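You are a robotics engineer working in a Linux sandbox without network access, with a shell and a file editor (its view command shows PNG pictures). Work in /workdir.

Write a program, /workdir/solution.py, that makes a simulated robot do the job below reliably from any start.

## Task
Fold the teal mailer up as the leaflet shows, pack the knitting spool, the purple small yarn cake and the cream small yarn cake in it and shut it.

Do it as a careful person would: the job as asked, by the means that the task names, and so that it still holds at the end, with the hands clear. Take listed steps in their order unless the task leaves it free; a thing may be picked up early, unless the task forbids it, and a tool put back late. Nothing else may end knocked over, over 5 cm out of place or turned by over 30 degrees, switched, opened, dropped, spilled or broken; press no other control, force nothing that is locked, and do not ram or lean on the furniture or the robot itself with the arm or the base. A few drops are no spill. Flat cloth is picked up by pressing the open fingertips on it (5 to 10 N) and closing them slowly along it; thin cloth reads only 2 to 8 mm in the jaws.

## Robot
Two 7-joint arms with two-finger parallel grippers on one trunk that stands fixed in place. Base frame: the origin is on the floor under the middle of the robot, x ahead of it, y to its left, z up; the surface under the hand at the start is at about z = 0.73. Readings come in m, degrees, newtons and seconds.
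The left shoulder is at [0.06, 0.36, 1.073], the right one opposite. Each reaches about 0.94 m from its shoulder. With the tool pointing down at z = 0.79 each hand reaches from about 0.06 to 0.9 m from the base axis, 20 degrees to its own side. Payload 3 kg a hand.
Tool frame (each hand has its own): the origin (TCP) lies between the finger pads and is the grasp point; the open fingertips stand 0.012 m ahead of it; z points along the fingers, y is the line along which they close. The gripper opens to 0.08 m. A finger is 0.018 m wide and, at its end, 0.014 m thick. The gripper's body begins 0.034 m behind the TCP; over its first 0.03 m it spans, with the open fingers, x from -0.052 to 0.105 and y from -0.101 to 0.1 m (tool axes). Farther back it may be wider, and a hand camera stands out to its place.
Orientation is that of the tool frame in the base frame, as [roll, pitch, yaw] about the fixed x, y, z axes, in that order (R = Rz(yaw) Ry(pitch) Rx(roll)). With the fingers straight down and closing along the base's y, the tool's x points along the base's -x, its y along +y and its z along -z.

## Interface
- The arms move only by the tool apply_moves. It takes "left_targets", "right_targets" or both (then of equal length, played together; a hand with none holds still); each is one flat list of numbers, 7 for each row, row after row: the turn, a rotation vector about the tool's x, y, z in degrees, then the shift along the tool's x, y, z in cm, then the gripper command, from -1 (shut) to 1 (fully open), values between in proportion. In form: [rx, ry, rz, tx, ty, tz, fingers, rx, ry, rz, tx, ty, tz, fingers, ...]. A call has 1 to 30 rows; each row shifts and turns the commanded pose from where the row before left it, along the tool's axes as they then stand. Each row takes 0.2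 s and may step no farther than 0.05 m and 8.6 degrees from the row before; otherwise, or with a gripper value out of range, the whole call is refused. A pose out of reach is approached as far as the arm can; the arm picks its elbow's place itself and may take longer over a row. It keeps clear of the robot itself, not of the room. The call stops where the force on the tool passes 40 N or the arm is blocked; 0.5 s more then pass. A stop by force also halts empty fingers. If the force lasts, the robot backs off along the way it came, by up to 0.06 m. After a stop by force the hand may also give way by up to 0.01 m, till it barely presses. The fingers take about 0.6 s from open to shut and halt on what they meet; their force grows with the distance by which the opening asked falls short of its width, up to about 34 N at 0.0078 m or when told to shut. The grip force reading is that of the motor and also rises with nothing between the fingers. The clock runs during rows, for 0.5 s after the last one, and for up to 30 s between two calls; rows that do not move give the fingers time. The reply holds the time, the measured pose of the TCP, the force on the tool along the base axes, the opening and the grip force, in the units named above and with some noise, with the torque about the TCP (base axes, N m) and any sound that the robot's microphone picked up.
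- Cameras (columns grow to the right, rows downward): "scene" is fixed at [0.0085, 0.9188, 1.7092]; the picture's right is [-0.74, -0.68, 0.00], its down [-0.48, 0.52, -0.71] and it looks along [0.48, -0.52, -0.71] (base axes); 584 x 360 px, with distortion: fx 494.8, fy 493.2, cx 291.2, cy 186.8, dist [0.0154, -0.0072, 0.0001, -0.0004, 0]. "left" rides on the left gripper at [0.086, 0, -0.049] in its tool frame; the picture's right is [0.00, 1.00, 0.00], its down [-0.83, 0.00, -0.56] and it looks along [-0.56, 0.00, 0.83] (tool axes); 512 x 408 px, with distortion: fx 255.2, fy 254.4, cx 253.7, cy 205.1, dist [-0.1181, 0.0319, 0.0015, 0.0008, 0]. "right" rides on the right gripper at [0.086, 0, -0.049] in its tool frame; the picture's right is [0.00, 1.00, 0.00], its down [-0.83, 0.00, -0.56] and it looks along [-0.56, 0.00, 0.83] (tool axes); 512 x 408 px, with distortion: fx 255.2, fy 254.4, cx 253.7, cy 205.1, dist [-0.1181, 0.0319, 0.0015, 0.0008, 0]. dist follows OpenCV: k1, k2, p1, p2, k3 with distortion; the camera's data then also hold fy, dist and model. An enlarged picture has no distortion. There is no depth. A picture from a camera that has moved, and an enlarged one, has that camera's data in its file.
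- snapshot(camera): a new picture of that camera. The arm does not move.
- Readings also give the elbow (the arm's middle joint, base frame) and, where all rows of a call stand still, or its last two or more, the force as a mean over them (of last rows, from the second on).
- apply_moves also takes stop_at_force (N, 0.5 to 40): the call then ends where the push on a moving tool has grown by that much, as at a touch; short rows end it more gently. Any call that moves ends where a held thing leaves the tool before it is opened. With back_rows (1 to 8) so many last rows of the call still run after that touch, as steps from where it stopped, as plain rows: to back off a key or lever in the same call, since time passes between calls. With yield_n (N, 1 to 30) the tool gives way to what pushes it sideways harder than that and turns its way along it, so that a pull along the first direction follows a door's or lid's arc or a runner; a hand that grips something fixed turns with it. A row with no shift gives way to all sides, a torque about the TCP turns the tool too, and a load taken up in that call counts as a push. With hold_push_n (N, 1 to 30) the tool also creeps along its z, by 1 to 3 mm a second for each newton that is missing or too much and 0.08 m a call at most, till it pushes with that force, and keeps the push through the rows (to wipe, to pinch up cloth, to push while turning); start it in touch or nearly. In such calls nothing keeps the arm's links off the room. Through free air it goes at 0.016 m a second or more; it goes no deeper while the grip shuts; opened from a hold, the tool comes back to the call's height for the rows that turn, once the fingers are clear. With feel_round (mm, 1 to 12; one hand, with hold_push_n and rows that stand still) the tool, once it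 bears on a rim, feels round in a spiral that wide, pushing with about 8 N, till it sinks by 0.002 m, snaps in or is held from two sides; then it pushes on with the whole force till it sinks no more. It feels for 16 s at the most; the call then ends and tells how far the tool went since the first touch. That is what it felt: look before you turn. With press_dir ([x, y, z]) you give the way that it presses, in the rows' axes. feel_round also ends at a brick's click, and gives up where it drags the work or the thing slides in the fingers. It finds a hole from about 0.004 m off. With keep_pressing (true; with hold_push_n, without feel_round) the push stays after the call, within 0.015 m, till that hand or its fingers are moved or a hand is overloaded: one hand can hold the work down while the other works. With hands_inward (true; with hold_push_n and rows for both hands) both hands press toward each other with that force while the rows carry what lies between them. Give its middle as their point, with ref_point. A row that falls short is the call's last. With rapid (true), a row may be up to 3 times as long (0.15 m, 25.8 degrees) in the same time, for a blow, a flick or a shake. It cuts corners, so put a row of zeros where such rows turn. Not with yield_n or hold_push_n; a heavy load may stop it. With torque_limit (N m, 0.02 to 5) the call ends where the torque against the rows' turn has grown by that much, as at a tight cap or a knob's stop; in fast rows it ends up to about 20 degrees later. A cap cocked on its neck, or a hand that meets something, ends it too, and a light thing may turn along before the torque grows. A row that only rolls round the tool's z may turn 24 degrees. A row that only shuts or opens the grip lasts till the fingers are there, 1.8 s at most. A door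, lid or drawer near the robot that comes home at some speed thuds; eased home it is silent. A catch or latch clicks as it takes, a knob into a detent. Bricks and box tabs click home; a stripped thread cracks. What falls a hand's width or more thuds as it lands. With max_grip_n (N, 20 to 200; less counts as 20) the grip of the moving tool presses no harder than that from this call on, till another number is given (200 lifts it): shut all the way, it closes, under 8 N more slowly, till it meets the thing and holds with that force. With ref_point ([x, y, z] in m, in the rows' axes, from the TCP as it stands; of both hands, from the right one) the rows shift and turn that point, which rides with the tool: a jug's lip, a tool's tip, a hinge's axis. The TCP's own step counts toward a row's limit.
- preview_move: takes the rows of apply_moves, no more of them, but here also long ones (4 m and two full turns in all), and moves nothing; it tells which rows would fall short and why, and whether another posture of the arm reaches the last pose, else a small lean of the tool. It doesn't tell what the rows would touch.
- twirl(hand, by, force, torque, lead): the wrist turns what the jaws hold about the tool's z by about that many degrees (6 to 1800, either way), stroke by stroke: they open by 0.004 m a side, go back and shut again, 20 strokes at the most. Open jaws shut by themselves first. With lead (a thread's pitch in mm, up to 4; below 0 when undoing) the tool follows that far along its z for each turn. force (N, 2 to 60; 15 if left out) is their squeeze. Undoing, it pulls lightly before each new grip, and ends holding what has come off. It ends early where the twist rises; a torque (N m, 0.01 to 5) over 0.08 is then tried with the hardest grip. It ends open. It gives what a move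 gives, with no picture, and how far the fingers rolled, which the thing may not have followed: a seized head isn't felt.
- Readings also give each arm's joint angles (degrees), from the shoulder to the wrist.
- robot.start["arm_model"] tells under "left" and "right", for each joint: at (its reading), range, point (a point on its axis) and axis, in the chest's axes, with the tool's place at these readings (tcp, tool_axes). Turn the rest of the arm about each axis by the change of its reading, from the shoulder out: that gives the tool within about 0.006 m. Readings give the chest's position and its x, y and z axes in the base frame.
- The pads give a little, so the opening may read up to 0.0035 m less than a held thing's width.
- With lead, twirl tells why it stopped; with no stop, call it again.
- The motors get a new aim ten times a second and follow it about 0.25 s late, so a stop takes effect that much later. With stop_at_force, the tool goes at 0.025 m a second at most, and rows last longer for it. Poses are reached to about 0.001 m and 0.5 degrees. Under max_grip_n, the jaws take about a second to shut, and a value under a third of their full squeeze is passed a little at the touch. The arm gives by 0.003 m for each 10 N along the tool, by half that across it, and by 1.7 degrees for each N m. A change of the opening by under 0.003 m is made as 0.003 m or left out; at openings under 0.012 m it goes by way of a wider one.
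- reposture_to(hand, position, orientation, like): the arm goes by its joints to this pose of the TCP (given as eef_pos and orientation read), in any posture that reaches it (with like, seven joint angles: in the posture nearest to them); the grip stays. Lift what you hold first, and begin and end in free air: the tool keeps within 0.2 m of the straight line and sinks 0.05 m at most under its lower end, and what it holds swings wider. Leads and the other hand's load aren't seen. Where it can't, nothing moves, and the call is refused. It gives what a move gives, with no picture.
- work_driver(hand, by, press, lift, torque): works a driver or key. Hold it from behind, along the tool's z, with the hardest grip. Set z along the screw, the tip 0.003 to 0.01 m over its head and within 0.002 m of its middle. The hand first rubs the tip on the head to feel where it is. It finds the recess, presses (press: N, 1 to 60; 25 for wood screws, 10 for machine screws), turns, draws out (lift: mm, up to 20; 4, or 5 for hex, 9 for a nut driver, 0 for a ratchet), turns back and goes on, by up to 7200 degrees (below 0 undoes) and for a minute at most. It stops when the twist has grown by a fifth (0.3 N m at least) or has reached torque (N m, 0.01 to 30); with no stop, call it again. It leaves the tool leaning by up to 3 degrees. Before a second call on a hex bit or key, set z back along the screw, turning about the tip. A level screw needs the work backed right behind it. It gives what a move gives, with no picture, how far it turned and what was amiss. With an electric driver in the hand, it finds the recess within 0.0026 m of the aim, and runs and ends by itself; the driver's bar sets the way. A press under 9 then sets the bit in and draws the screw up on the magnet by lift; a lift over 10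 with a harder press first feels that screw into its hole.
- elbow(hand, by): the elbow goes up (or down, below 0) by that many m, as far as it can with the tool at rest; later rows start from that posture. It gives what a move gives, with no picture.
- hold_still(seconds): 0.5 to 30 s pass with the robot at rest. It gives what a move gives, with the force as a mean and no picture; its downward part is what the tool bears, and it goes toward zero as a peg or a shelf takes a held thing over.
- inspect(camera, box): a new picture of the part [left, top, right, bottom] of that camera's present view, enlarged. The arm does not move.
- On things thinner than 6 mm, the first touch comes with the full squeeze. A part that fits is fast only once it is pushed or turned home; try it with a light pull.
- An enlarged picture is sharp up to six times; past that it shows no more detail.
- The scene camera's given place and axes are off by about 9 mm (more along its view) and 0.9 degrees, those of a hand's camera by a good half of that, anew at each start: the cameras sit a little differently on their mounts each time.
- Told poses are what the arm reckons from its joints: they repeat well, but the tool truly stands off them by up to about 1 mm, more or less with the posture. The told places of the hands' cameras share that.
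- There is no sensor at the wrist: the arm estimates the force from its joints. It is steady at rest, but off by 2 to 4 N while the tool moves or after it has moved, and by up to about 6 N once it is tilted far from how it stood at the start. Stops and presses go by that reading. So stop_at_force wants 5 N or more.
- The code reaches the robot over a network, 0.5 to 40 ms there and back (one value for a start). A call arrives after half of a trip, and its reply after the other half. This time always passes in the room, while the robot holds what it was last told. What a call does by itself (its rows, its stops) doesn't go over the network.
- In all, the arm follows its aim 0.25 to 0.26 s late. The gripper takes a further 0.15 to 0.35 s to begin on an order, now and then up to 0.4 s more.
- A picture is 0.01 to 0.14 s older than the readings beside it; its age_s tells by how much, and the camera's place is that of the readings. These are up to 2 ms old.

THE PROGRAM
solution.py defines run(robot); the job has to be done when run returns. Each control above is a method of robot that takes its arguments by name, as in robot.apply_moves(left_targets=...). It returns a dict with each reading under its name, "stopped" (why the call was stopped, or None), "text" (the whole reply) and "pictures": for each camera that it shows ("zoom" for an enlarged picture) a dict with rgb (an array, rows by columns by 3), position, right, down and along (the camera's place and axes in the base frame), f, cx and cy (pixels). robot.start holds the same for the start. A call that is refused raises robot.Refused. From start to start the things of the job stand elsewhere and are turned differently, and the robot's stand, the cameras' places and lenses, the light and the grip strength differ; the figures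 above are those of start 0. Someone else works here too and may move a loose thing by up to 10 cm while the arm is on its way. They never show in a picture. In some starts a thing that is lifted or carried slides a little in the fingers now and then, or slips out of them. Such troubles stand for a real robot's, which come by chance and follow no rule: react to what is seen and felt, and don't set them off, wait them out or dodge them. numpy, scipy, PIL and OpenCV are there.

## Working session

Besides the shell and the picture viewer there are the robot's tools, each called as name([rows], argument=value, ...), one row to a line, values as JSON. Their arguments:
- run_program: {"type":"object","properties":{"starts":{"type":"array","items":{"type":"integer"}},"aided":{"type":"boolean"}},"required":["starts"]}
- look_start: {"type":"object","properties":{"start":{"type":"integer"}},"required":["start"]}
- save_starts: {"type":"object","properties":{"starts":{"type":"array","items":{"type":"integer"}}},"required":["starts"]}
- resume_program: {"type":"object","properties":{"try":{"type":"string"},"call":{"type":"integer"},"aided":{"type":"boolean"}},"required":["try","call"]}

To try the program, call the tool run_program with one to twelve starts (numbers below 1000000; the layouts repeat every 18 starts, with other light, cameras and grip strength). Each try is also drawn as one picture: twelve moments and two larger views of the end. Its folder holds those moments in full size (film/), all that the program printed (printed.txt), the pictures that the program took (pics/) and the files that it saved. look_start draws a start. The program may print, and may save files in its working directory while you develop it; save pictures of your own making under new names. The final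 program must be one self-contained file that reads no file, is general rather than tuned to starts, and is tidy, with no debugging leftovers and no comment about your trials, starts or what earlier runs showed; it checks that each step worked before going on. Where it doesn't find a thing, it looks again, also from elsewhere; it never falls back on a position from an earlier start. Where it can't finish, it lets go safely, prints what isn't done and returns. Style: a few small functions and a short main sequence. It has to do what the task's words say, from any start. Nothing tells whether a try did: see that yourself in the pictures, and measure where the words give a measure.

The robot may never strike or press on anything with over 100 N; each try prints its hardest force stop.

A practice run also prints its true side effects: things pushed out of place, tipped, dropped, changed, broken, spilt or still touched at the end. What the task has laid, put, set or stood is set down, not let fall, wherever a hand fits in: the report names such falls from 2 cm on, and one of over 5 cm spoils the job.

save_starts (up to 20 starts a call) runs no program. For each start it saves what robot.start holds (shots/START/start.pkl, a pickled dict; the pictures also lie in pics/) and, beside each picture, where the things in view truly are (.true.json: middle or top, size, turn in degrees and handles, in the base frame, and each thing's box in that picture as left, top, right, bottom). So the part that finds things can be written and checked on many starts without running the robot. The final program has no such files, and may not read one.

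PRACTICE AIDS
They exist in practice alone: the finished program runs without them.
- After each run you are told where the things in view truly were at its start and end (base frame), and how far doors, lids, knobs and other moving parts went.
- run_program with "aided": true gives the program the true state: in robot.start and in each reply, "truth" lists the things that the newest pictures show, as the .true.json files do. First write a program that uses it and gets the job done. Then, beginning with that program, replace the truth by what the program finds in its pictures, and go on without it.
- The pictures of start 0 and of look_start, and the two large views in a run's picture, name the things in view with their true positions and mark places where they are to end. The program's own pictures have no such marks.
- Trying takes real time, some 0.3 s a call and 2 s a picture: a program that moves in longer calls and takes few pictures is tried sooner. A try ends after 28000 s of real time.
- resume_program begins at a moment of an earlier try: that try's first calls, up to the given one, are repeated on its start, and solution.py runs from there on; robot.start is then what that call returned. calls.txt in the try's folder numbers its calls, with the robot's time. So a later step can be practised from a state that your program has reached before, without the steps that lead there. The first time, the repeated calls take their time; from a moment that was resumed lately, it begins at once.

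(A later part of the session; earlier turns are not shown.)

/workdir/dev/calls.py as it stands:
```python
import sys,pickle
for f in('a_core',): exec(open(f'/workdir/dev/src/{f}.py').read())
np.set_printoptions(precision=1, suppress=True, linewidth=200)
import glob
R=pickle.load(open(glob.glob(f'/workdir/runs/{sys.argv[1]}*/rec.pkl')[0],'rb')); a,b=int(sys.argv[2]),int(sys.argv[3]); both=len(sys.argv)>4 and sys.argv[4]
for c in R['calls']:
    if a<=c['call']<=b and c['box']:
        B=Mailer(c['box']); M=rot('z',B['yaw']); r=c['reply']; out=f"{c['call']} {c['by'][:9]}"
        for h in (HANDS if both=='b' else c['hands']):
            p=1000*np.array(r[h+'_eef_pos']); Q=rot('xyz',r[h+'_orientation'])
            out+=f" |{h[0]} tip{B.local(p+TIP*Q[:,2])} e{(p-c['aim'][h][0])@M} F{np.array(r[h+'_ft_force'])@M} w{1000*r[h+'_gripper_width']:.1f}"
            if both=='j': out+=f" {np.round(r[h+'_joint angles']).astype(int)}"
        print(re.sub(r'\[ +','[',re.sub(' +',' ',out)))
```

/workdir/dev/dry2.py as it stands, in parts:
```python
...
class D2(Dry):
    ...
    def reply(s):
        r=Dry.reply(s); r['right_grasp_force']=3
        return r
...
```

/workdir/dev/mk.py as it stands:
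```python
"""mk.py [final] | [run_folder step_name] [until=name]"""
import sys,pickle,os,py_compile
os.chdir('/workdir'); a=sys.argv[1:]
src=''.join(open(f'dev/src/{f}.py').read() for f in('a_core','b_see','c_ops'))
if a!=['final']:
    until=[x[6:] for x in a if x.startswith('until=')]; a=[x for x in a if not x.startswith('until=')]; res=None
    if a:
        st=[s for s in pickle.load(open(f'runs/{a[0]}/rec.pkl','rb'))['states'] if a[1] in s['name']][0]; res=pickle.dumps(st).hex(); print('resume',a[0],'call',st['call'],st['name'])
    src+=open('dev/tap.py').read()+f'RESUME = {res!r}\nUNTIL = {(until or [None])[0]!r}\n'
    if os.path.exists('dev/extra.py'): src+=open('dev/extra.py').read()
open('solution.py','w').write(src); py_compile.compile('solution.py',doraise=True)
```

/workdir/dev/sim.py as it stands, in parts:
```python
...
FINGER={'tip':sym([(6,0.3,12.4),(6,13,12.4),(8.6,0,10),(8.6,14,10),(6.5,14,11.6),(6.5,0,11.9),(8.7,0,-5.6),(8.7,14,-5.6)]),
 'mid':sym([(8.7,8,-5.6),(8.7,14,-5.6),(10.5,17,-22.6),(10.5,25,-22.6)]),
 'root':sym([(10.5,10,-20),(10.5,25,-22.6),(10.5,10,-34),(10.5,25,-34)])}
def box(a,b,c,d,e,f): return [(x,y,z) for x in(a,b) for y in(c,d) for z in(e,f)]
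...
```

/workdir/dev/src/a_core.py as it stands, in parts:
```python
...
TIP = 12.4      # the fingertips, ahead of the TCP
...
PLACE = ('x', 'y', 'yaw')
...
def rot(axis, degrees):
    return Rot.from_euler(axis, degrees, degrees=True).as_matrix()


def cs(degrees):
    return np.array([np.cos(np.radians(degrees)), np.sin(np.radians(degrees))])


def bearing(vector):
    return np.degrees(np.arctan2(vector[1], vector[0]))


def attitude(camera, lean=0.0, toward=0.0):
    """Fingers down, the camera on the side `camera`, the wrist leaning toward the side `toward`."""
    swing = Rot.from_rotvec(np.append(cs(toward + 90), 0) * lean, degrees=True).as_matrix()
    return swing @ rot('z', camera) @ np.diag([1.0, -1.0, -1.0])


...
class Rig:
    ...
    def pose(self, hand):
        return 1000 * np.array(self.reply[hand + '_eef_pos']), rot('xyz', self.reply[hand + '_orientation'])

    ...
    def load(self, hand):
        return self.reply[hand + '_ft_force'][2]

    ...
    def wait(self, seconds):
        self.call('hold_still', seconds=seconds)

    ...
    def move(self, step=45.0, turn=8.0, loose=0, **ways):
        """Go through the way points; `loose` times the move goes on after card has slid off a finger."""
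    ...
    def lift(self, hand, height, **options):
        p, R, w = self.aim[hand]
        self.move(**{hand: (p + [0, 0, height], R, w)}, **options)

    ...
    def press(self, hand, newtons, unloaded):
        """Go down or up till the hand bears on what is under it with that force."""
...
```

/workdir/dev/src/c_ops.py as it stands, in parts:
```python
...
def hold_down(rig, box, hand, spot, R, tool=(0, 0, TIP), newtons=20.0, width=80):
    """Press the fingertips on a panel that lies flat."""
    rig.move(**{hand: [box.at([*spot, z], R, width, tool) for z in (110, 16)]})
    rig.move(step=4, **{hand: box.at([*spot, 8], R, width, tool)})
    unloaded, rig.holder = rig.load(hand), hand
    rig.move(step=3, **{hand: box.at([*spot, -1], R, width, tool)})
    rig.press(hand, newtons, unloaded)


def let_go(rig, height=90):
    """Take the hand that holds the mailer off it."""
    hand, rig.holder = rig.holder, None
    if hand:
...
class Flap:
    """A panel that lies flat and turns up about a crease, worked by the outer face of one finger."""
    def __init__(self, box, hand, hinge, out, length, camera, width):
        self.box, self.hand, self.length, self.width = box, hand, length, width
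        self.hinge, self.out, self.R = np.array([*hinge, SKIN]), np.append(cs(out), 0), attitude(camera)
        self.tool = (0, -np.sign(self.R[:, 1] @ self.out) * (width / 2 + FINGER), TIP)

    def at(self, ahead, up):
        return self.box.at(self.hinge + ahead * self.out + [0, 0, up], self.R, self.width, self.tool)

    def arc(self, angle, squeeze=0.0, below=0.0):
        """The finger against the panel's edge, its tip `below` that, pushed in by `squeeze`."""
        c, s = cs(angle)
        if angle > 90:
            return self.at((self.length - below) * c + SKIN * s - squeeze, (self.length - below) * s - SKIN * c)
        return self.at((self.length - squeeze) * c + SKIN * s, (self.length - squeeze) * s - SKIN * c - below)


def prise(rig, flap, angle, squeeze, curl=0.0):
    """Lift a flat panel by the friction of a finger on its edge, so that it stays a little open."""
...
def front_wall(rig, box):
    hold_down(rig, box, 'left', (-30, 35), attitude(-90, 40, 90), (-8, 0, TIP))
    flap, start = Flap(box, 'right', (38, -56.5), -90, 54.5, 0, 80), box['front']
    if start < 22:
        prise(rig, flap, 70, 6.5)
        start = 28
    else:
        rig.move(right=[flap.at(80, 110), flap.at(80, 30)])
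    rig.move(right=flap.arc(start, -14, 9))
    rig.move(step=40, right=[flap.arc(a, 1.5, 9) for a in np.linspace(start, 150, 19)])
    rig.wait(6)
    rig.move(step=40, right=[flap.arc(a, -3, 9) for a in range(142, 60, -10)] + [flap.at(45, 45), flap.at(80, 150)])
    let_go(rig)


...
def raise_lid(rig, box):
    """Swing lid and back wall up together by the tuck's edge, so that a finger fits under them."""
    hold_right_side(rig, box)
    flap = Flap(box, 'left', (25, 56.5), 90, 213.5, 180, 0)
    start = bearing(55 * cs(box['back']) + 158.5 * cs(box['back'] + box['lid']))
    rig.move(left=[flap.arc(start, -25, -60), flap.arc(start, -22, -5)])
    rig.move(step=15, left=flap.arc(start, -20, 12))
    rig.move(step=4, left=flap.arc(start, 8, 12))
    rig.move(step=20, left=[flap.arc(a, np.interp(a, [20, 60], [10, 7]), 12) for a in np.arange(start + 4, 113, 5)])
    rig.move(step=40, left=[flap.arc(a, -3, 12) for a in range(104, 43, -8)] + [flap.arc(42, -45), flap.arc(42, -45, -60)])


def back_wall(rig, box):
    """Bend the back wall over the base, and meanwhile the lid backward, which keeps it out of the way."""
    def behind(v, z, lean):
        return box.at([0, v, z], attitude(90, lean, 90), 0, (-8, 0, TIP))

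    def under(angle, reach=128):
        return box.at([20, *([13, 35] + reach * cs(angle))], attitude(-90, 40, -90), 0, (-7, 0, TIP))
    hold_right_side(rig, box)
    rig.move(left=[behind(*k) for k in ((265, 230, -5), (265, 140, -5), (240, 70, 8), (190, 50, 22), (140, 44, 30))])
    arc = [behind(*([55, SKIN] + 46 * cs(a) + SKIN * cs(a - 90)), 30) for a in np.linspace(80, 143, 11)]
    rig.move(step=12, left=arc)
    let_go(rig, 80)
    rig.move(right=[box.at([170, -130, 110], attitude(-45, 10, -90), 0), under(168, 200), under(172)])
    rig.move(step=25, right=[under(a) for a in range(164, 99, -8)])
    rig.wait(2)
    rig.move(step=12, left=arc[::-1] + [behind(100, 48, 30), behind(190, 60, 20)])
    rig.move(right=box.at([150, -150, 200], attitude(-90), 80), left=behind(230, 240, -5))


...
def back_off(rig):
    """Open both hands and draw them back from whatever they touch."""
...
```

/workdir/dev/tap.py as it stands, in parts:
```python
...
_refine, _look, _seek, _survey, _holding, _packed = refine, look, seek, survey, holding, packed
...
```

resume_program(try="050_start0", call=44)

```text
start 0: the program ran to its end; ended at 342 s after 210 calls; force stops 4, the hardest at 40 N; side effects: none; picture: runs/051_start0/film.png
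truly, at the start (base frame, m): teal mailer middle [0.548, 0.198, 0.731], turned -66.0 degrees; knitting spool middle [0.736, -0.217, 0.751], turned 124.0 degrees; teal mailer inside top [0.552, 0.2, 0.733], turned -66.0 degrees; small yarn cake middle [0.661, -0.253, 0.753], turned -56.0 degrees; small yarn cake middle [0.604, -0.321, 0.753], turned -16.0 degrees; wooden tray middle [0.668, -0.263, 0.737], turned 124.0 degrees; teal mailer back wall middle [0.625, 0.233, 0.731], turned to -0.0 degrees (shut 90.0, open 0.0); teal mailer lid middle [0.7, 0.266, 0.731], turned to -0.0 degrees (shut 90.0, open 0.0); teal mailer left back ear middle [0.577, 0.337, 0.731], turned to 0.0 degrees (shut 90.0, open 0.0); teal mailer left lid wing middle [0.66, 0.36, 0.731], turned to 0.0 degrees (shut 90.0, open 0.0); teal mailer left outer wall middle [0.499, 0.309, 0.731], turned to -0.0 degrees (shut 90.0, open 0.0); teal mailer right back ear middle [0.67, 0.127, 0.731], turned to 0.0 degrees (shut 90.0, open 0.0); teal mailer right lid wing middle [0.743, 0.173, 0.731], turned to 0.0 degrees (shut 90.0, open 0.0); teal mailer left wall top middle [0.486, 0.337, 0.731], turned to 0.0 degrees (shut 90.0, open 0.0); teal mailer tuck flap middle [0.772, 0.298, 0.731], turned to -0.0 degrees (shut 90.0, open 0.0); teal mailer right outer wall middle [0.597, 0.088, 0.731], turned to -0.0 degrees (shut 90.0, open 0.0)
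truly, at the end (base frame, m): teal mailer middle [0.494, 0.195, 0.731], turned -48.0 degrees; knitting spool middle [0.736, -0.217, 0.751], turned 124.0 degrees; teal mailer inside top [0.497, 0.197, 0.733], turned -48.0 degrees; small yarn cake middle [0.661, -0.253, 0.753], turned -56.0 degrees; small yarn cake middle [0.604, -0.321, 0.753], turned -16.0 degrees; teal mailer right front ear middle [0.51, 0.054, 0.732], turned to 0.0 degrees (shut 90.0, open 0.0); teal mailer left back ear middle [0.477, 0.335, 0.732], turned to 0.0 degrees (shut 90.0, open 0.0); teal mailer left lid wing middle [0.549, 0.383, 0.732], turned to 0.0 degrees (shut 90.0, open 0.0); teal mailer front wall middle [0.432, 0.138, 0.732], turned to 1.1 degrees (shut 90.0, open 0.0); teal mailer right outer wall middle [0.575, 0.105, 0.732], turned to 0.1 degrees (shut 90.0, open 0.0); teal mailer right wall top middle [0.596, 0.083, 0.732], turned to 0.0 degrees (shut 90.0, open 0.0); teal mailer left outer wall middle [0.412, 0.284, 0.732], turned to 0.0 degrees (shut 90.0, open 0.0); teal mailer left wall top middle [0.391, 0.307, 0.732], turned to -0.0 degrees (shut 90.0, open 0.0); teal mailer back wall middle [0.556, 0.252, 0.732], turned to 0.0 degrees (shut 90.0, open 0.0); teal mailer right inner wall middle [0.616, 0.06, 0.732], turned to -0.0 degrees (shut 90.0, open 0.0); teal mailer left inner wall middle [0.371, 0.329, 0.732], turned to -0.0 degrees (shut 90.0, open 0.0)
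truly, parts that move: teal mailer back wall turns from 90 (shut) to 0 (open) degrees: -0 at the start, -0 to 0.5 on the way, 0 at the end; teal mailer lid turns from 90 (shut) to 0 (open) degrees: -0 at the start, -0 to -0 on the way, 0 at the end; teal mailer left back ear turns from 90 (shut) to 0 (open) degrees: 0 at the start, 0 to 0 on the way, 0 at the end; teal mailer left lid wing turns from 90 (shut) to 0 (open) degrees: 0 at the start, 0 to 0 on the way, 0 at the end; teal mailer left outer wall turns from 90 (shut) to 0 (open) degrees: -0 at the start, -0 to -0 on the way, 0 at the end; teal mailer right back ear turns from 90 (shut) to 0 (open) degrees: 0 at the start, 0 to 0 on the way, 0 at the end; teal mailer right lid wing turns from 90 (shut) to 0 (open) degrees: 0 at the start, 0 to 0 on the way, 0 at the end; teal mailer left wall top turns from 90 (shut) to 0 (open) degrees: 0 at the start, 0 to 0 on the way, -0 at the end
the front wall
cur20 push [-5.9 -5.  20.3] [-5.   0.4 16.8] [  1.7 -11.9   7.7] [ 0.6  1.4 -0.1]
    arc [-3.2  2.  17.7] [ 0.3 -3.5 -1.7] [0.6 2.8 0.1] None
     [474.1 181.2 -50.    1.3]
cur20 push [-6.4 -5.3 22.2] [-5.8 -2.2 20.9] [ 3.  -9.5  7. ] [1.  1.9 0.1]
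    arc [-5.5  0.4 21.4] [ 1.7 -2.7 -1.9] [ 1.   3.2 -0.2] None
     [476.2 182.9 -49.8   1.2]
cur14 push [-3.8 -2.  13.6] [-2.4  0.1 10.8] [  2.9 -10.4   6.6] [ 0.3  2.1 -0.2]
    arc [-2.7  0.2 11.7] [ 2.1 -2.8 -1.7] [ 0.4  2.4 -0.1] None
     [477.5 183.6 -49.4   2.1]
cur14 push [-4.1 -2.5 16.6] [-2.9  1.1 15.2] [ 2.2 -9.5  6.6] [0.6 2.  0.2]
    arc [-3.2  1.  14.8] [ 0.9 -3.8 -0.8] [0.5 2.6 0.2] None
     [479.5 185.3 -49.1   2.3]
    ! 124 stopped in row 7 (left hand): the force on the tool passed its limit at 40 N (the readings are from after the 
lean25 STOP
     [482.1 187.1 -48.9   0.9]
    ! 142 stopped in row 7 (left hand): the force on the tool passed its limit at 40 N (the readings are from after the 
lean25 STOP
     [485.6 189.5 -48.3   1.2]
    ~ 158 right hand out of reach, approached as far as the arm can: row 3 (row 3: the arm would meet the other arm; short by 0.009 m and 3.0 degrees)
lean10 STOP
     [486.2 189.2 -48.3   0.4]
    ~ 173 right hand out of reach, approached as far as the arm can: row 6 (row 6: the arm would meet the other arm; short by 0.009 m and 3.0 degrees)
lean10 STOP
     [486.5 189.3 -48.3   0.8]
centre push [-6.7 -5.7 20.8] [-6.6 -5.5 21. ] [ 1.7 -2.7  2.7] [0.1 0.1 0. ]
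    arc [-6.8 -5.9 21.4] [ 0.7  0.7 -0.1] [0.1 0.1 0. ] None
     [486.6 189.7 -48.4   0.4]
centre push [-6.6 -4.1 18.3] [-6.6 -4.1 18.4] [ 0.9 -2.4  3. ] [0.1 0.1 0. ]
    ! 209 stopped in row 2 (left hand): the force on the tool passed its limit at 40 N (the readings are from after the 
centre STOP
     [487.9 190.1 -48.3   1. ]
    ! 226 stopped in row 7 (left hand): the force on the tool passed its limit at 40 N (the readings are from after the 
v10 STOP
     [491.1 192.5 -48.    0.3]
v10 push [-6.5 -3.5 21.2] [-4.3  0.8 22. ] [  1.7 -10.    6.4] [ 0.6  2.3 -0.3]
    arc [-5.3  1.8 19.8] [ 1.7 -1.7 -1.2] [ 0.8  2.8 -0.2] None
     [493.5 194.6 -47.6   0.6]
NOT DONE: the front wall (end)
```

```bash
cd /workdir; python - <<'EOF'
p='dev/src/c_ops.py'; s=open(p).read()
s=s.replace('''    """Press the fingertips on a panel that lies flat."""
''','''    """Press the fingertips on a panel that lies flat; a leaning hand goes a little ahead, or it would drag the panel."""
''')
s=s.replace('''    rig.press(hand, newtons, unloaded)


def let_go''','''    rig.press(hand, newtons, unloaded)
    p, R, _ = rig.aim[hand]
    rig.move(step=2, **{hand: (p + R[:, 2] * [5, 5, 0], R, width)})


def let_go''')
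s=s.replace("prise(rig, flap, 70, 6.5)","prise(rig, flap, 70, 5.5)")
s=s.replace('''    rig.move(step=20, left=[flap.arc(a, np.interp(a, [20, 60], [10, 7]), 12) for a in np.arange(start + 4, 113, 5)])
    rig.move(step=40, left=[flap.arc(a, -3, 12) for a in range(104, 43, -8)] + [flap.arc(42, -45), flap.arc(42, -45, -60)])
''','''    swing = [flap.arc(a, np.interp(a, [20, 60], [10, 7]), np.interp(a, [40, 100], [12, 38])) for a in np.arange(start + 4, 119, 4)]
    rig.move(step=20, left=swing)
    rig.wait(2)
    rig.move(step=30, left=swing[:-9:-1] + [flap.at(120, 165), flap.at(175, 165), flap.at(185, 230)])
''')
s=s.replace("((265, 230, -5), (265, 140, -5), (240, 70, 8), (190, 50, 22), (140, 44, 30))","((265, 230, -5), (265, 95, -5), (235, 62, 8), (190, 50, 22), (140, 44, 30))")
open(p,'w').write(s)
EOF
cat > dev/extra.py <<'EOF'

_attempt = attempt
def attempt(rig, box, *step):
    def F(h): return np.array(rig.reply[h + '_ft_force']) @ rot('z', box['yaw'])
    for tag, N, sq in [('20', 20, 5.5)] * 3 + [('16', 16, 5.5)] * 3 if DEV['step'] == 'the front wall' else []:
            try:
                hold_down(rig, box, 'left', (-30, 35), attitude(-90, 40, 90), (-8, 0, TIP), newtons=N)
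                flap = Flap(box, 'right', (38, -56.5), -90, 54.5, 0, 80); L = 54.5; p0 = rig.pose('left')[0]
                rig.move(right=[flap.at(L + 8, 110), flap.at(L + 8, 6)])
                rig.move(step=3, right=flap.at(L + 3, -2.3))
                f0 = F('left')
                rig.move(step=1.5, right=flap.at(L - sq, -2.3))
                print(tag, 'push', f0, F('left'), F('right'), (rig.pose('left')[0] - p0) @ rot('z', box['yaw']))
                rig.move(step=8, right=[flap.arc(a, sq) for a in (5, 10)])
                print('    arc', F('left'), F('right'), (rig.pose('left')[0] - p0) @ rot('z', box['yaw']))
                rig.move(step=8, right=[flap.arc(2, 4), flap.arc(2, -8)])
                rig.lift('right', 80); let_go(rig)
            except Trouble as t:
                print(tag, 'STOP'); back_off(rig)
            _look(rig, box, 'front'); print('    ', np.array([box[k] for k in PLACE + ('front',)]))
    _attempt(rig, box, *step)
EOF
python dev/mk.py 050_start0 "front wall" "until=the back wall"
```

```text
resume 050_start0 call 44 the front wall
```

resume_program(try="050_start0", call=44, aided=true)

```text
start 0: the program ran to its end; ended at 367 s after 201 calls; force stops 0; side effects: none; picture: runs/052_start0/film.png
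truly, at the start (base frame, m): teal mailer middle [0.548, 0.198, 0.731], turned -66.0 degrees; knitting spool middle [0.736, -0.217, 0.751], turned 124.0 degrees; teal mailer inside top [0.552, 0.2, 0.733], turned -66.0 degrees; small yarn cake middle [0.661, -0.253, 0.753], turned -56.0 degrees; small yarn cake middle [0.604, -0.321, 0.753], turned -16.0 degrees; wooden tray middle [0.668, -0.263, 0.737], turned 124.0 degrees; teal mailer back wall middle [0.625, 0.233, 0.731], turned to -0.0 degrees (shut 90.0, open 0.0); teal mailer lid middle [0.7, 0.266, 0.731], turned to -0.0 degrees (shut 90.0, open 0.0); teal mailer left back ear middle [0.577, 0.337, 0.731], turned to 0.0 degrees (shut 90.0, open 0.0); teal mailer left lid wing middle [0.66, 0.36, 0.731], turned to 0.0 degrees (shut 90.0, open 0.0); teal mailer left outer wall middle [0.499, 0.309, 0.731], turned to -0.0 degrees (shut 90.0, open 0.0); teal mailer right back ear middle [0.67, 0.127, 0.731], turned to 0.0 degrees (shut 90.0, open 0.0); teal mailer right lid wing middle [0.743, 0.173, 0.731], turned to 0.0 degrees (shut 90.0, open 0.0); teal mailer left wall top middle [0.486, 0.337, 0.731], turned to 0.0 degrees (shut 90.0, open 0.0); teal mailer tuck flap middle [0.772, 0.298, 0.731], turned to -0.0 degrees (shut 90.0, open 0.0); teal mailer right outer wall middle [0.597, 0.088, 0.731], turned to -0.0 degrees (shut 90.0, open 0.0)
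truly, at the end (base frame, m): teal mailer middle [0.473, 0.179, 0.732], turned -47.0 degrees; teal mailer inside top [0.476, 0.182, 0.733], turned -47.0 degrees; small yarn cake middle [0.604, -0.321, 0.753], turned -16.0 degrees; teal mailer right inner wall middle [0.598, 0.047, 0.731], turned to 0.0 degrees (shut 90.0, open 0.0); teal mailer right wall top middle [0.577, 0.069, 0.732], turned to -0.0 degrees (shut 90.0, open 0.0); teal mailer right front ear middle [0.506, 0.053, 0.757], turned to -8.8 degrees (shut 90.0, open 0.0); teal mailer right outer wall middle [0.556, 0.091, 0.732], turned to -0.0 degrees (shut 90.0, open 0.0); teal mailer right back ear middle [0.612, 0.152, 0.736], turned to 0.2 degrees (shut 90.0, open 0.0); teal mailer right lid wing middle [0.653, 0.208, 0.779], turned to 0.0 degrees (shut 90.0, open 0.0); teal mailer front wall middle [0.43, 0.139, 0.759], turned to 84.2 degrees (shut 90.0, open 0.0); teal mailer left lid wing middle [0.514, 0.357, 0.779], turned to 0.0 degrees (shut 90.0, open 0.0); teal mailer tuck flap middle [0.623, 0.32, 0.834], turned to 1.3 degrees (shut 90.0, open 0.0); teal mailer back wall middle [0.534, 0.237, 0.736], turned to 8.7 degrees (shut 90.0, open 0.0); teal mailer lid middle [0.583, 0.282, 0.778], turned to 35.7 degrees (shut 90.0, open 0.0); teal mailer left back ear middle [0.455, 0.319, 0.735], turned to 0.1 degrees (shut 90.0, open 0.0); teal mailer left outer wall middle [0.39, 0.268, 0.732], turned to 0.2 degrees (shut 90.0, open 0.0)
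truly, parts that move: teal mailer back wall turns from 90 (shut) to 0 (open) degrees: -0 at the start, -0 to 8.7 on the way, 8.7 at the end; teal mailer lid turns from 90 (shut) to 0 (open) degrees: -0 at the start, -0 to 41.3 on the way, 35.7 at the end; teal mailer left back ear turns from 90 (shut) to 0 (open) degrees: 0 at the start, 0 to 0.1 on the way, 0.1 at the end; teal mailer left lid wing turns from 90 (shut) to 0 (open) degrees: 0 at the start, 0 to 0 on the way, 0 at the end; teal mailer left outer wall turns from 90 (shut) to 0 (open) degrees: -0 at the start, -0 to 0.5 on the way, 0.2 at the end; teal mailer right back ear turns from 90 (shut) to 0 (open) degrees: 0 at the start, 0 to 0.2 on the way, 0.2 at the end; teal mailer right lid wing turns from 90 (shut) to 0 (open) degrees: 0 at the start, 0 to 0 on the way, 0 at the end; teal mailer left wall top turns from 90 (shut) to 0 (open) degrees: 0 at the start, 0 to 0 on the way, -0 at the end
the front wall
20 push [-6.1  1.4 21.3] [-6.1  2.2 20.5] [  1.1 -13.7   7.8] [0.1 0.  0. ]
    arc [-5.2  4.8 22. ] [ 2.3 -5.5 -0.8] [0.2 0.7 0. ]
     [471.5 179.2 -50.1   0.9]
20 push [-6.4  1.7 19.6] [-6.   2.3 18.8] [  1.6 -10.7   6.4] [0. 0. 0.]
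    arc [-7.2  1.5 19.1] [ 0.1 -5.7 -1.7] [ 0.3  0.2 -0.1]
     [471.9 178.2 -49.7   1.9]
20 push [-5.7  3.9 16.6] [-5.7  4.3 16.2] [  1.8 -12.1   6.8] [0.1 0.1 0.1]
    arc [-3.7  6.3 15.3] [ 2.2 -3.6 -0.9] [0.6 0.8 0.3]
     [472.4 178.4 -49.2   1.4]
16 push [-1.8  2.3 14.1] [-1.8  2.7 14.2] [  2.5 -11.8   6.7] [ 0.1 -0.1  0. ]
    arc [-2.3  5.3 14. ] [ 3.2 -2.9 -1.7] [-0.1  0.6  0.1]
     [472.  178.  -48.7   2.2]
16 push [-3.4  2.5 15.6] [-3.3  3.3 14.8] [  1.5 -10.1   6.4] [ 0.1 -0.1  0.1]
    arc [-2.6  4.  12.3] [ 3.  -2.4 -1.1] [0.5 0.6 0.3]
     [472.5 178.6 -48.4   1.3]
16 push [-1.5  3.  11.7] [-1.3  2.8  9.9] [ 1.2 -9.8  5. ] [0.3 0.  0.1]
    arc [-1.4  6.1  9.4] [ 3.2 -1.7 -0.7] [0.2 0.2 0.3]
     [472.6 178.4 -47.5   1.6]
  look c179 t245 q0.87 at 472,178,-47.3 err [-0.  -0.6] -0.2 front=85/84 Rfe=0/-9
the lid's crease
  look c200 t278 q0.86 at 474,179,-47.0 err [-0.2 -0.3] 0.1 lid=14/14 Rfe=0/-9
raising the lid
  look c215 t307 q0.85 at 474,179,-46.6 err [-0.4 -0.2] 0.0 back=8/8 lid=34/34 Rfe=0/-9
  look c224 t326 q0.89 at 474,179,-46.6 err [-0.5  0. ] -0.0 back=9/9 lid=35/35 Rfe=0/-9
  look c233 t345 q0.87 at 474,180,-46.6 err [-0.6  0.2] -0.0 back=9/8 lid=35/35 Rfe=0/-9
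  look c242 t364 q0.86 at 474,180,-46.7 err [ 0.2 -0.4] -0.1 back=9/9 lid=35/36 Rfe=0/-9
NOT DONE: raising the lid (it did not stay as it should)
```

```bash
cd /workdir; python dev/calls.py 052 160 216 | cut -c1-150; ls runs/052_start0 runs/052_start0/film; grep -n "def raise_lid" -A22 dev/ops.py dev/ops_043.py | head -60
```

```text
160 hold_down |l tip[-29.3 29.3 8.5] e[0.7 0.4 4.4] F[-3.2 -1.8 10.6] w79.9
161 press |l tip[-29.3 29.3 8.4] e[0.7 0.4 7.3] F[-6.2 -2. 21. ] w79.9
162 hold_down |l tip[-29.3 29.3 8.4] e[0.7 3.6 7.3] F[-5.7 1.7 20.2] w79.9
163 prise |r tip[37.8 -173.2 7. ] e[-0.1 -0.2 -0.3] F[-1.4 0.5 0.2] w79.9
164 prise |r tip[38.2 -168.3 -0.2] e[0.2 -0.4 0.8] F[0.1 1.5 1.5] w79.9
165 prise |r tip[37.9 -163.7 -0.2] e[-0.1 -4.2 0.8] F[0.7 -11.6 6.4] w78.3
166 prise |r tip[38.7 -130.6 48.7] e[0.7 -2.2 1.8] F[2.4 -6.3 6.4] w79.0
167 prise |r tip[37.8 -180.3 29. ] e[-0.2 -0.9 -0.6] F[0.6 1.1 0.7] w79.9
168 front_wal |r tip[37.7 -173.1 23. ] e[-0.3 -1.5 -0.3] F[0.6 1.1 1.6] w79.9
169 front_wal |r tip[37.7 -72.2 28.7] e[-0.3 -2.2 3.5] F[-0.9 -7.8 9.4] w78.7
171 front_wal |r tip[38.7 -191.5 150.7] e[0.7 -1.1 -0.6] F[0.6 1.7 0.5] w79.9
172 let_go |l tip[-28.9 29.4 8.6] e[1.1 3.6 4. ] F[-2.4 3. 9.9] w79.9
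173 let_go |l tip[-29.4 25.3 14.3] e[0.6 -0.3 -0.3] F[0. 0.9 -0.9] w79.9
174 let_go |l tip[-30.4 25.5 104.3] e[-0.4 -0.2 -0.3] F[-2.1 2. -0.8] w79.9
175 look |l tip[-117.6 110.6 246.1] e[0.4 0.5 -0.9] F[-0.6 -0.2 -0.7] w79.9 |r tip[85.4 -76.6 246. ] e[0.2 -0.5 -1. ] F[0.4 0.4 0.7] w79.9
180 prise_lid |l tip[-10. 291.7 151.7] e[0.1 0.3 0.4] F[0.1 -0.5 1. ] w0.0
181 hold_down |r tip[19. 88. 20.8] e[0.5 0.2 0.5] F[-0.5 0.1 0.4] w44.0
182 hold_down |r tip[19. 87.5 12.3] e[0.6 -0.3 0. ] F[-0.3 -0.7 0.3] w44.0
183 hold_down |r tip[17.8 87.7 7.4] e[-0.6 -0.1 4.1] F[0.2 -2.2 6.6] w44.0
184 press |r tip[17.7 88.4 7.3] e[-0.7 0.5 8. ] F[0.3 -5.1 13.7] w44.0
185 press |r tip[17.7 88.4 7.3] e[-0.7 0.5 9.8] F[0.8 -5.1 16.9] w44.0
186 press |r tip[17.7 88.4 7.2] e[-0.7 0.5 10.7] F[1. -6. 18.8] w44.0
187 hold_down |r tip[17.4 89.9 7.3] e[-2.3 -0.3 10.8] F[-0.3 -7.4 18.8] w44.0
188 prise |l tip[-10.2 291.9 7.7] e[-0.2 -0.1 0.4] F[-0.8 1.3 -1. ] w0.0
189 prise |l tip[-10.1 287.5 0. ] e[-0.1 0.5 1. ] F[-2.4 2.8 1.4] w0.0
190 prise |l tip[-12.2 284.3 0.6] e[-2.2 5.7 1.6] F[-1.3 18.8 -0.8] w0.0
191 prise |l tip[-11.7 239.7 109.6] e[-1.7 5. 4.7] F[-3.7 12.2 7.4] w0.0
192 prise |l tip[-10.4 298.8 46.2] e[-0.4 0.3 1. ] F[0.1 0.1 -0.4] w0.0
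193 let_go |r tip[17.3 90.5 7.4] e[-2.4 0.2 7.4] F[-0.7 -2.6 12.1] w44.1
194 let_go |r tip[19.4 89.1 9.5] e[-0.3 -1. -0.5] F[-0.5 -0.8 -1.1] w44.0
195 let_go |r tip[19.7 89.7 99.4] e[0. -0.5 -0.6] F[0.1 0.4 -0.8] w44.0
196 look |l tip[-118. 110.6 245.6] e[-0.3 -0.1 -1.4] F[-2. 1.2 0.2] w79.9 |r tip[84.9 -76.5 246.1] e[0.2 -0.1 -0.9] F[0.7 1.4 -0.8] w78.0
201 hold_down |r tip[177. -0.6 17.4] e[-0.1 -0.5 0.6] F[0.1 0.4 0.8] w78.0
202 hold_down |r tip[177.1 -0.1 9.2] e[0.1 -0.1 0.4] F[1.8 1.5 1.4] w78.0
203 hold_down |r tip[177.4 0.6 5.1] e[0.2 0.5 5.3] F[0.2 -0.1 10.5] w77.8
204 press |r tip[177.4 0.5 5. ] e[0.2 0.5 8.4] F[-0.4 -3.3 16.7] w77.8
205 press |r tip[177.4 0.5 5. ] e[0.2 0.5 9.7] F[-0.6 -4.5 19.2] w77.8
206 hold_down |r tip[177.4 0.5 5. ] e[1.5 0.5 9.7] F[1. -4.6 19. ] w77.8
207 raise_lid |l tip[24.7 302.9 45.4] e[-0.3 0.3 -0.8] F[-1.5 1.2 -0.2] w0.0
208 raise_lid |l tip[24.9 301. 28.3] e[-0.1 0.3 -0.6] F[0.4 -0.6 1.2] w0.0
209 raise_lid |l tip[23.4 277. 25.2] e[-1.6 3.9 1.2] F[-2.5 9.3 2.2] w0.0
210 raise_lid |l tip[24.3 -17.6 155.5] e[-0.7 0.4 -1.3] F[0.1 1.1 0.6] w0.0
212 raise_lid |l tip[24.4 255.7 230.3] e[-0.6 0.2 -1. ] F[-0.6 0.7 1. ] w0.0
213 look |l tip[-117. 111.6 245.8] e[0.3 0.3 -1.2] F[-3.2 -0.7 -1.1] w79.9
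216 raise_lid |l tip[25.7 268. 135.3] e[0.6 0. 0.6] F[-2. -0.2 0.7] w0.0
runs/052_start0:
calls.txt
film
film.png
pics
printed.txt
rec.pkl
solution.py

runs/052_start0/film:
00_51s.png
01_67s.png
02_87s.png
03_100s.png
04_118s.png
05_140s.png
06_168s.png
07_200s.png
08_239s.png
09_267s.png
10_317s.png
11_367s.png
dev/ops.py:91:def raise_lid(rig, box):
dev/ops.py-92-    hold_down(rig, box, 'right', (180, 0), attitude(0, 15, 0), (3, 0, TIP))
dev/ops.py-93-    log('held', True)
dev/ops.py-94-    flap = Flap(box, 'left', (25, 56.5), 90, 213.5, 180, 0)
dev/ops.py-95-    tip = np.array([55, 0]) + 158.5 * cs(box.angles['lid'])
dev/ops.py-96-    start = np.degrees(np.arctan2(tip[1], tip[0]))
dev/ops.py-97-    rig.move(step=15, left=[flap.arc(start, -20, 12)])
dev/ops.py-98-    rig.move(step=4, left=[flap.arc(start, 8, 12)])
dev/ops.py-99-    log('touch')
dev/ops.py-100-    rig.move(step=20, left=[flap.arc(a, np.interp(a, [20, 60], [10, 7]), 12) for a in np.arange(start + 4, 113, 5)])
dev/ops.py-101-    log('up')
dev/ops.py-102-    rig.move(step=40, left=[flap.arc(a, -3, 12) for a in range(104, 43, -8)] + [flap.arc(42, -45)])
dev/ops.py-103-    log('released')
dev/ops.py-104-
dev/ops.py-105-
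dev/ops.py-106-def back_wall(rig, box, angle=143):
dev/ops.py-107-    def way(v, z, lean): return box.at([0, v, z], attitude(90, lean, 90), 0, (-8, 0, TIP))
dev/ops.py-108-    rig.move(left=[way(265, 140, -5), way(240, 70, 8), way(190, 50, 22), way(140, 44, 30)])
dev/ops.py-109-    arc = [way(56.5 + 46 * c + 1.3 * s - 1.5, 1.3 + 46 * s - 1.3 * c, 30) for a in np.linspace(80, angle, 11) for c, s in [cs(a)]]
dev/ops.py-110-    rig.move(left=arc, step=12)
dev/ops.py-111-    log('over')
dev/ops.py-112-    let_go(rig, 'right', 80)
dev/ops.py-113-
--
dev/ops_043.py:82:def raise_lid(rig, box):
dev/ops_043.py-83-    rig.move(left=box.at([25, 278, 150], attitude(180), 0))
dev/ops_043.py-84-    hold_down(rig, box, 'right', (180, 0), attitude(0, 15, 0), (3, 0, TIP))
dev/ops_043.py-85-    log('held', True)
dev/ops_043.py-86-    flap = Flap(box, 'left', (25, 111.5), 90, 158.5, 180, 0)
dev/ops_043.py-87-    rig.move(left=flap.at(166.5, 6))
dev/ops_043.py-88-    rig.move(step=3, left=[flap.at(162.5, -2.3), flap.at(153.5, -2.3)])
dev/ops_043.py-89-    rig.move(step=8, left=[flap.arc(a, 5) for a in np.linspace(0, 30, 17)[1:]])
dev/ops_043.py-90-    log('prised')
dev/ops_043.py-91-    rig.move(step=15, left=[flap.arc(22, 0), flap.arc(14, -6), flap.at(168, 8)])
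dev/ops_043.py-92-    log('released')
dev/ops_043.py-93-    flap = Flap(box, 'left', (25, 56.5), 90, 213.5, 180, 0)
dev/ops_043.py-94-    rig.move(step=3, left=[flap.at(216, 6), flap.at(209, 6)])
dev/ops_043.py-95-    rig.move(step=25, left=[flap.arc(a, np.interp(a, [0, 40], [4, 5]), 12) for a in np.arange(7, 113, 5)])
dev/ops_043.py-96-    log('up')
dev/ops_043.py-97-    rig.move(step=40, left=[flap.arc(a, -3, 12) for a in range(104, 43, -8)] + [flap.arc(42, -45)])
dev/ops_043.py-98-
dev/ops_043.py-99-
dev/ops_043.py-100-def back_wall(rig, box, angle=143):
dev/ops_043.py-101-    def way(v, z, lean): return box.at([0, v, z], attitude(90, lean, 90), 0, (-8, 0, TIP))
dev/ops_043.py-102-    rig.move(left=[way(265, 140, -5), way(240, 70, 8), way(190, 50, 22), way(140, 44, 30)])
dev/ops_043.py-103-    arc = [way(56.5 + 46 * c + 1.3 * s - 1.5, 1.3 + 46 * s - 1.3 * c, 30) for a in np.linspace(80, angle, 11) for c, s in [cs(a)]]
dev/ops_043.py-104-    rig.move(left=arc, step=12)
```

View /workdir/runs/052_start0/film.png

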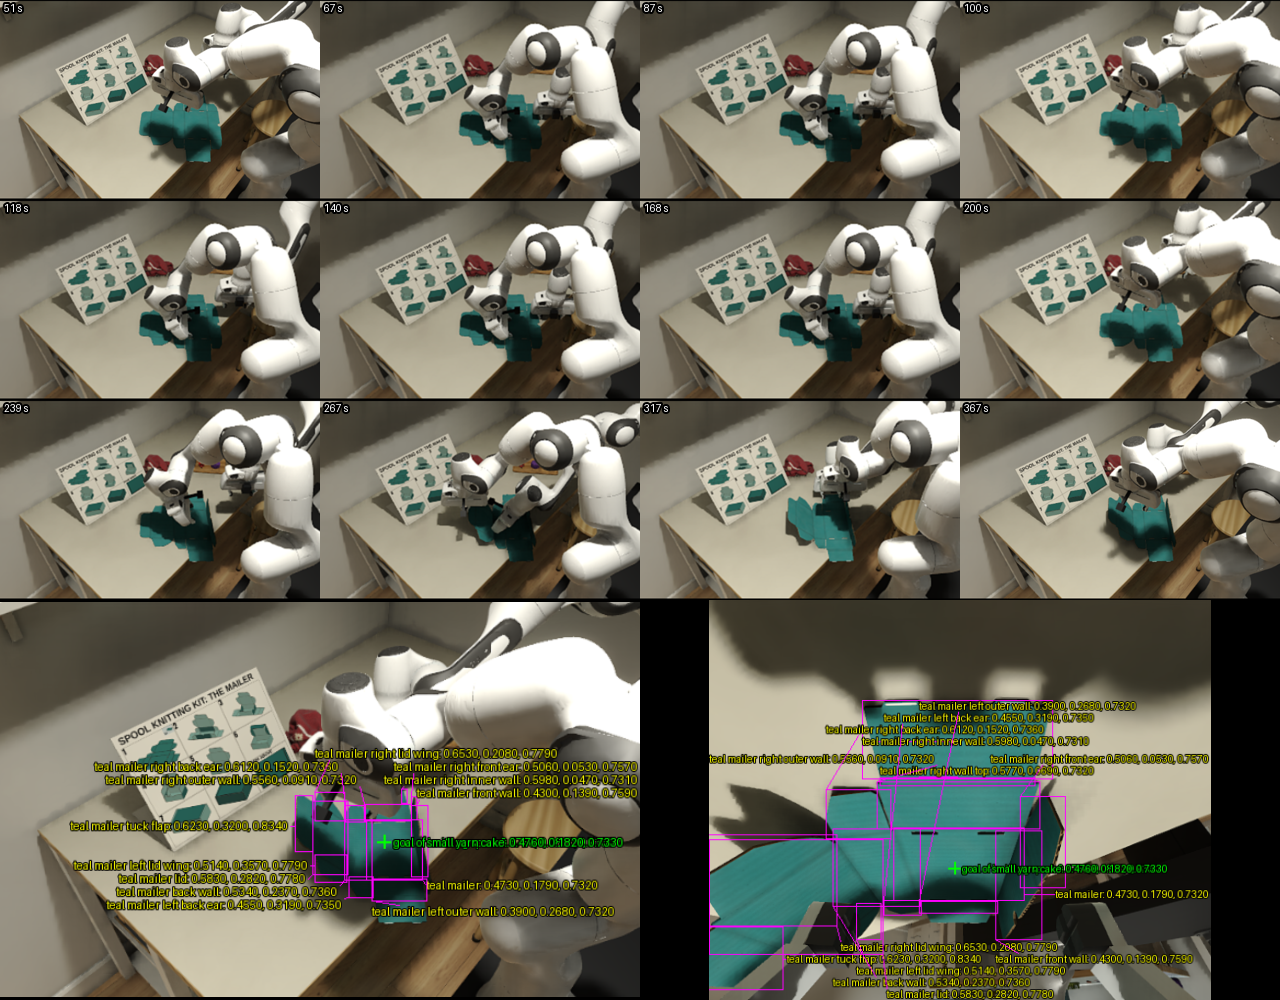

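```bash
cd /workdir; python - <<'EOF'
import pickle
for r in ('050','052'):
    R=pickle.load(open(f'runs/{r}_start0/rec.pkl','rb'))
    for p in R['pics']:
        T={e['name']:e for e in p['truth']}
        print(r,p['call'],[T.get('teal mailer '+k,{}).get('now') for k in ('right front ear','left front ear','front wall')],end=' | ')
    print()
EOF
grep -n -i "finger" dev/sim.py | head -12
python - <<'EOF'
p='/workdir/dev/src/c_ops.py'; s=open(p).read()
s=s.replace('''        self.tool = (0, -np.sign(self.R[:, 1] @ self.out) * (width / 2 + FINGER), TIP)
''','''        self.tool = np.append(-self.out @ self.R[:, :2] * [9, width / 2 + FINGER], TIP)
''')
a=s.index("    flap = Flap(box, 'left', (25, 56.5), 90, 213.5, 180, 0)"); b=s.index("def back_wall")
s=s[:a]+'''    flap = Flap(box, 'left', (0, 56.5), 90, 213.5, 90, 0)
    edge = 55 * cs(box['back']) + 158.5 * cs(box['back'] + box['lid'])
    start, slack, below = bearing(edge), 213.5 - np.linalg.norm(edge), min(28, edge[1] - 5)
    rig.move(left=[flap.arc(start, -20, -60), flap.arc(start, -15, 0)])
    rig.move(step=15, left=flap.arc(start, -12, below))
    rig.move(step=4, left=flap.arc(start, slack + 7, below))
    swing = [flap.arc(a, slack + np.interp(a, [20, 60], [8, 5]), below) for a in np.arange(start + 4, 119, 4)]
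    rig.move(step=20, left=swing)
    rig.wait(2)
    rig.move(step=30, left=swing[:-9:-1] + [flap.at(120, 175), flap.at(175, 175), flap.at(185, 230)])


'''+s[b:]
open(p,'w').write(s)
EOF
rm dev/extra.py; python dev/mk.py 052_start0 "raising the lid" "until=the back wall"
```

```text
050 61 [0.0, None, 1.0] | 050 62 [0.0, None, 1.0] | 050 79 [0.0, None, 1.3] | 050 80 [0.0, None, 1.3] | 050 96 [0.0, None, 1.0] | 050 97 [0.0, None, 1.0] | 050 117 [-4.9, None, 83.2] | 050 118 [-4.9, None, 83.2] | 050 137 [-4.9, None, 83.1] | 050 138 [-4.9, None, 83.1] | 050 152 [-4.9, None, 83.1] | 050 160 [-4.9, None, 83.1] | 050 171 [-4.9, None, 82.7] | 050 172 [-4.9, None, 82.7] | 050 190 [-4.9, None, 78.7] | 050 191 [-4.9, None, 78.7] | 050 195 [-4.9, -4.9, 78.7] | 050 196 [-4.9, -4.9, 78.7] | 050 200 [-4.9, None, 78.7] | 050 201 [-4.9, None, 78.7] | 
052 62 [0.0, None, 1.3] | 052 63 [0.0, None, 1.3] | 052 81 [0.0, None, 1.1] | 052 82 [0.0, None, 1.1] | 052 100 [0.0, None, 1.1] | 052 101 [0.0, None, 1.1] | 052 119 [0.0, None, 1.1] | 052 120 [0.0, None, 1.1] | 052 138 [0.0, None, 1.1] | 052 139 [0.0, None, 1.1] | 052 156 [0.0, None, 1.1] | 052 157 [0.0, None, 1.1] | 052 178 [-8.8, None, 84.3] | 052 179 [-8.8, None, 84.3] | 052 199 [-8.8, None, 84.2] | 052 200 [-8.8, None, 84.2] | 052 215 [-8.8, None, 84.2] | 052 224 [-8.8, None, 84.2] | 052 233 [-8.8, None, 84.2] | 052 242 [-8.8, None, 84.2] | 
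25:FINGER={'tip':sym([(6,0.3,12.4),(6,13,12.4),(8.6,0,10),(8.6,14,10),(6.5,14,11.6),(6.5,0,11.9),(8.7,0,-5.6),(8.7,14,-5.6)]),
52:        for k,V in {**FINGER,**HAND}.items(): A.append(mesh('m'+k,V))
63:                X+=''.join(f'<geom name="{h} {k} {f}" type="mesh" mesh="m{k}" friction="{mu}" {att}/>' for k in FINGER)+'</body>'
84:        s.parts={h:[m.geom(f'{h} {k}').id for k in HAND]+[m.geom(f'{h} {k} {f}').id for k in FINGER for f in'ab'] for h in s.cmd}
resume 052_start0 call 200 raising the lid
```

resume_program(try="052_start0", call=200, aided=true)

```text
start 0: the program ran to its end; ended at 372 s after 45 calls; force stops 0; side effects: none; picture: runs/053_start0/film.png
truly, at the start (base frame, m): teal mailer middle [0.548, 0.198, 0.731], turned -66.0 degrees; knitting spool middle [0.736, -0.217, 0.751], turned 124.0 degrees; teal mailer inside top [0.552, 0.2, 0.733], turned -66.0 degrees; small yarn cake middle [0.661, -0.253, 0.753], turned -56.0 degrees; small yarn cake middle [0.604, -0.321, 0.753], turned -16.0 degrees; wooden tray middle [0.668, -0.263, 0.737], turned 124.0 degrees; teal mailer back wall middle [0.625, 0.233, 0.731], turned to -0.0 degrees (shut 90.0, open 0.0); teal mailer lid middle [0.7, 0.266, 0.731], turned to -0.0 degrees (shut 90.0, open 0.0); teal mailer left back ear middle [0.577, 0.337, 0.731], turned to 0.0 degrees (shut 90.0, open 0.0); teal mailer left lid wing middle [0.66, 0.36, 0.731], turned to 0.0 degrees (shut 90.0, open 0.0); teal mailer left outer wall middle [0.499, 0.309, 0.731], turned to -0.0 degrees (shut 90.0, open 0.0); teal mailer right back ear middle [0.67, 0.127, 0.731], turned to 0.0 degrees (shut 90.0, open 0.0); teal mailer right lid wing middle [0.743, 0.173, 0.731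], turned to 0.0 degrees (shut 90.0, open 0.0); teal mailer left wall top middle [0.486, 0.337, 0.731], turned to 0.0 degrees (shut 90.0, open 0.0); teal mailer tuck flap middle [0.772, 0.298, 0.731], turned to -0.0 degrees (shut 90.0, open 0.0); teal mailer right outer wall middle [0.597, 0.088, 0.731], turned to -0.0 degrees (shut 90.0, open 0.0)
truly, at the end (base frame, m): teal mailer middle [0.473, 0.179, 0.732], turned -47.0 degrees; teal mailer inside top [0.476, 0.182, 0.733], turned -47.0 degrees; small yarn cake middle [0.604, -0.321, 0.753], turned -16.0 degrees; teal mailer right inner wall middle [0.598, 0.047, 0.732], turned to 0.1 degrees (shut 90.0, open 0.0); teal mailer right wall top middle [0.577, 0.069, 0.732], turned to -0.1 degrees (shut 90.0, open 0.0); teal mailer right front ear middle [0.506, 0.053, 0.757], turned to -8.8 degrees (shut 90.0, open 0.0); teal mailer right outer wall middle [0.556, 0.091, 0.732], turned to 0.0 degrees (shut 90.0, open 0.0); teal mailer right back ear middle [0.611, 0.152, 0.735], turned to 0.5 degrees (shut 90.0, open 0.0); teal mailer right lid wing middle [0.654, 0.21, 0.775], turned to 0.0 degrees (shut 90.0, open 0.0); teal mailer front wall middle [0.43, 0.138, 0.759], turned to 84.2 degrees (shut 90.0, open 0.0); teal mailer left lid wing middle [0.514, 0.359, 0.775], turned to 0.0 degrees (shut 90.0, open 0.0); teal mailer tuck flap middle [0.627, 0.325, 0.826], turned to 1.3 degrees (shut 90.0, open 0.0); teal mailer back wall middle [0.534, 0.237, 0.735], turned to 7.2 degrees (shut 90.0, open 0.0); teal mailer lid middle [0.584, 0.284, 0.774], turned to 33.6 degrees (shut 90.0, open 0.0); teal mailer left back ear middle [0.454, 0.319, 0.735], turned to 0.1 degrees (shut 90.0, open 0.0); teal mailer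 left outer wall middle [0.39, 0.267, 0.732], turned to 0.2 degrees (shut 90.0, open 0.0)
truly, parts that move: teal mailer back wall turns from 90 (shut) to 0 (open) degrees: -0 at the start, -0 to 7.2 on the way, 7.2 at the end; teal mailer lid turns from 90 (shut) to 0 (open) degrees: -0 at the start, -0 to 41.3 on the way, 33.6 at the end; teal mailer left back ear turns from 90 (shut) to 0 (open) degrees: 0 at the start, 0 to 0.1 on the way, 0.1 at the end; teal mailer left lid wing turns from 90 (shut) to 0 (open) degrees: 0 at the start, 0 to 0 on the way, 0 at the end; teal mailer left outer wall turns from 90 (shut) to 0 (open) degrees: -0 at the start, -0 to 0.5 on the way, 0.2 at the end; teal mailer right back ear turns from 90 (shut) to 0 (open) degrees: 0 at the start, 0 to 0.5 on the way, 0.5 at the end; teal mailer right lid wing turns from 90 (shut) to 0 (open) degrees: 0 at the start, 0 to 0 on the way, 0 at the end; teal mailer left wall top turns from 90 (shut) to 0 (open) degrees: 0 at the start, 0 to 0 on the way, -0 at the end
raising the lid
  look c215 t305 q0.85 at 473,178,-46.6 err [-0.2  0.1] 0.1 back=8/7 lid=25/26 Rfe=0/-9
  look c224 t326 q0.86 at 473,178,-46.5 err [-0.4  0.1] -0.3 back=7/6 lid=29/30 Rfe=0/-9
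  look c233 t348 q0.85 at 473,178,-46.5 err [-0.3  0.3] 0.1 back=7/7 lid=32/32 Rfe=0/-9
  look c242 t368 q0.86 at 473,178,-46.5 err [-0.3  0.3] 0.1 back=8/7 lid=33/34 Rfe=0/-9
NOT DONE: raising the lid (it did not stay as it should)
```

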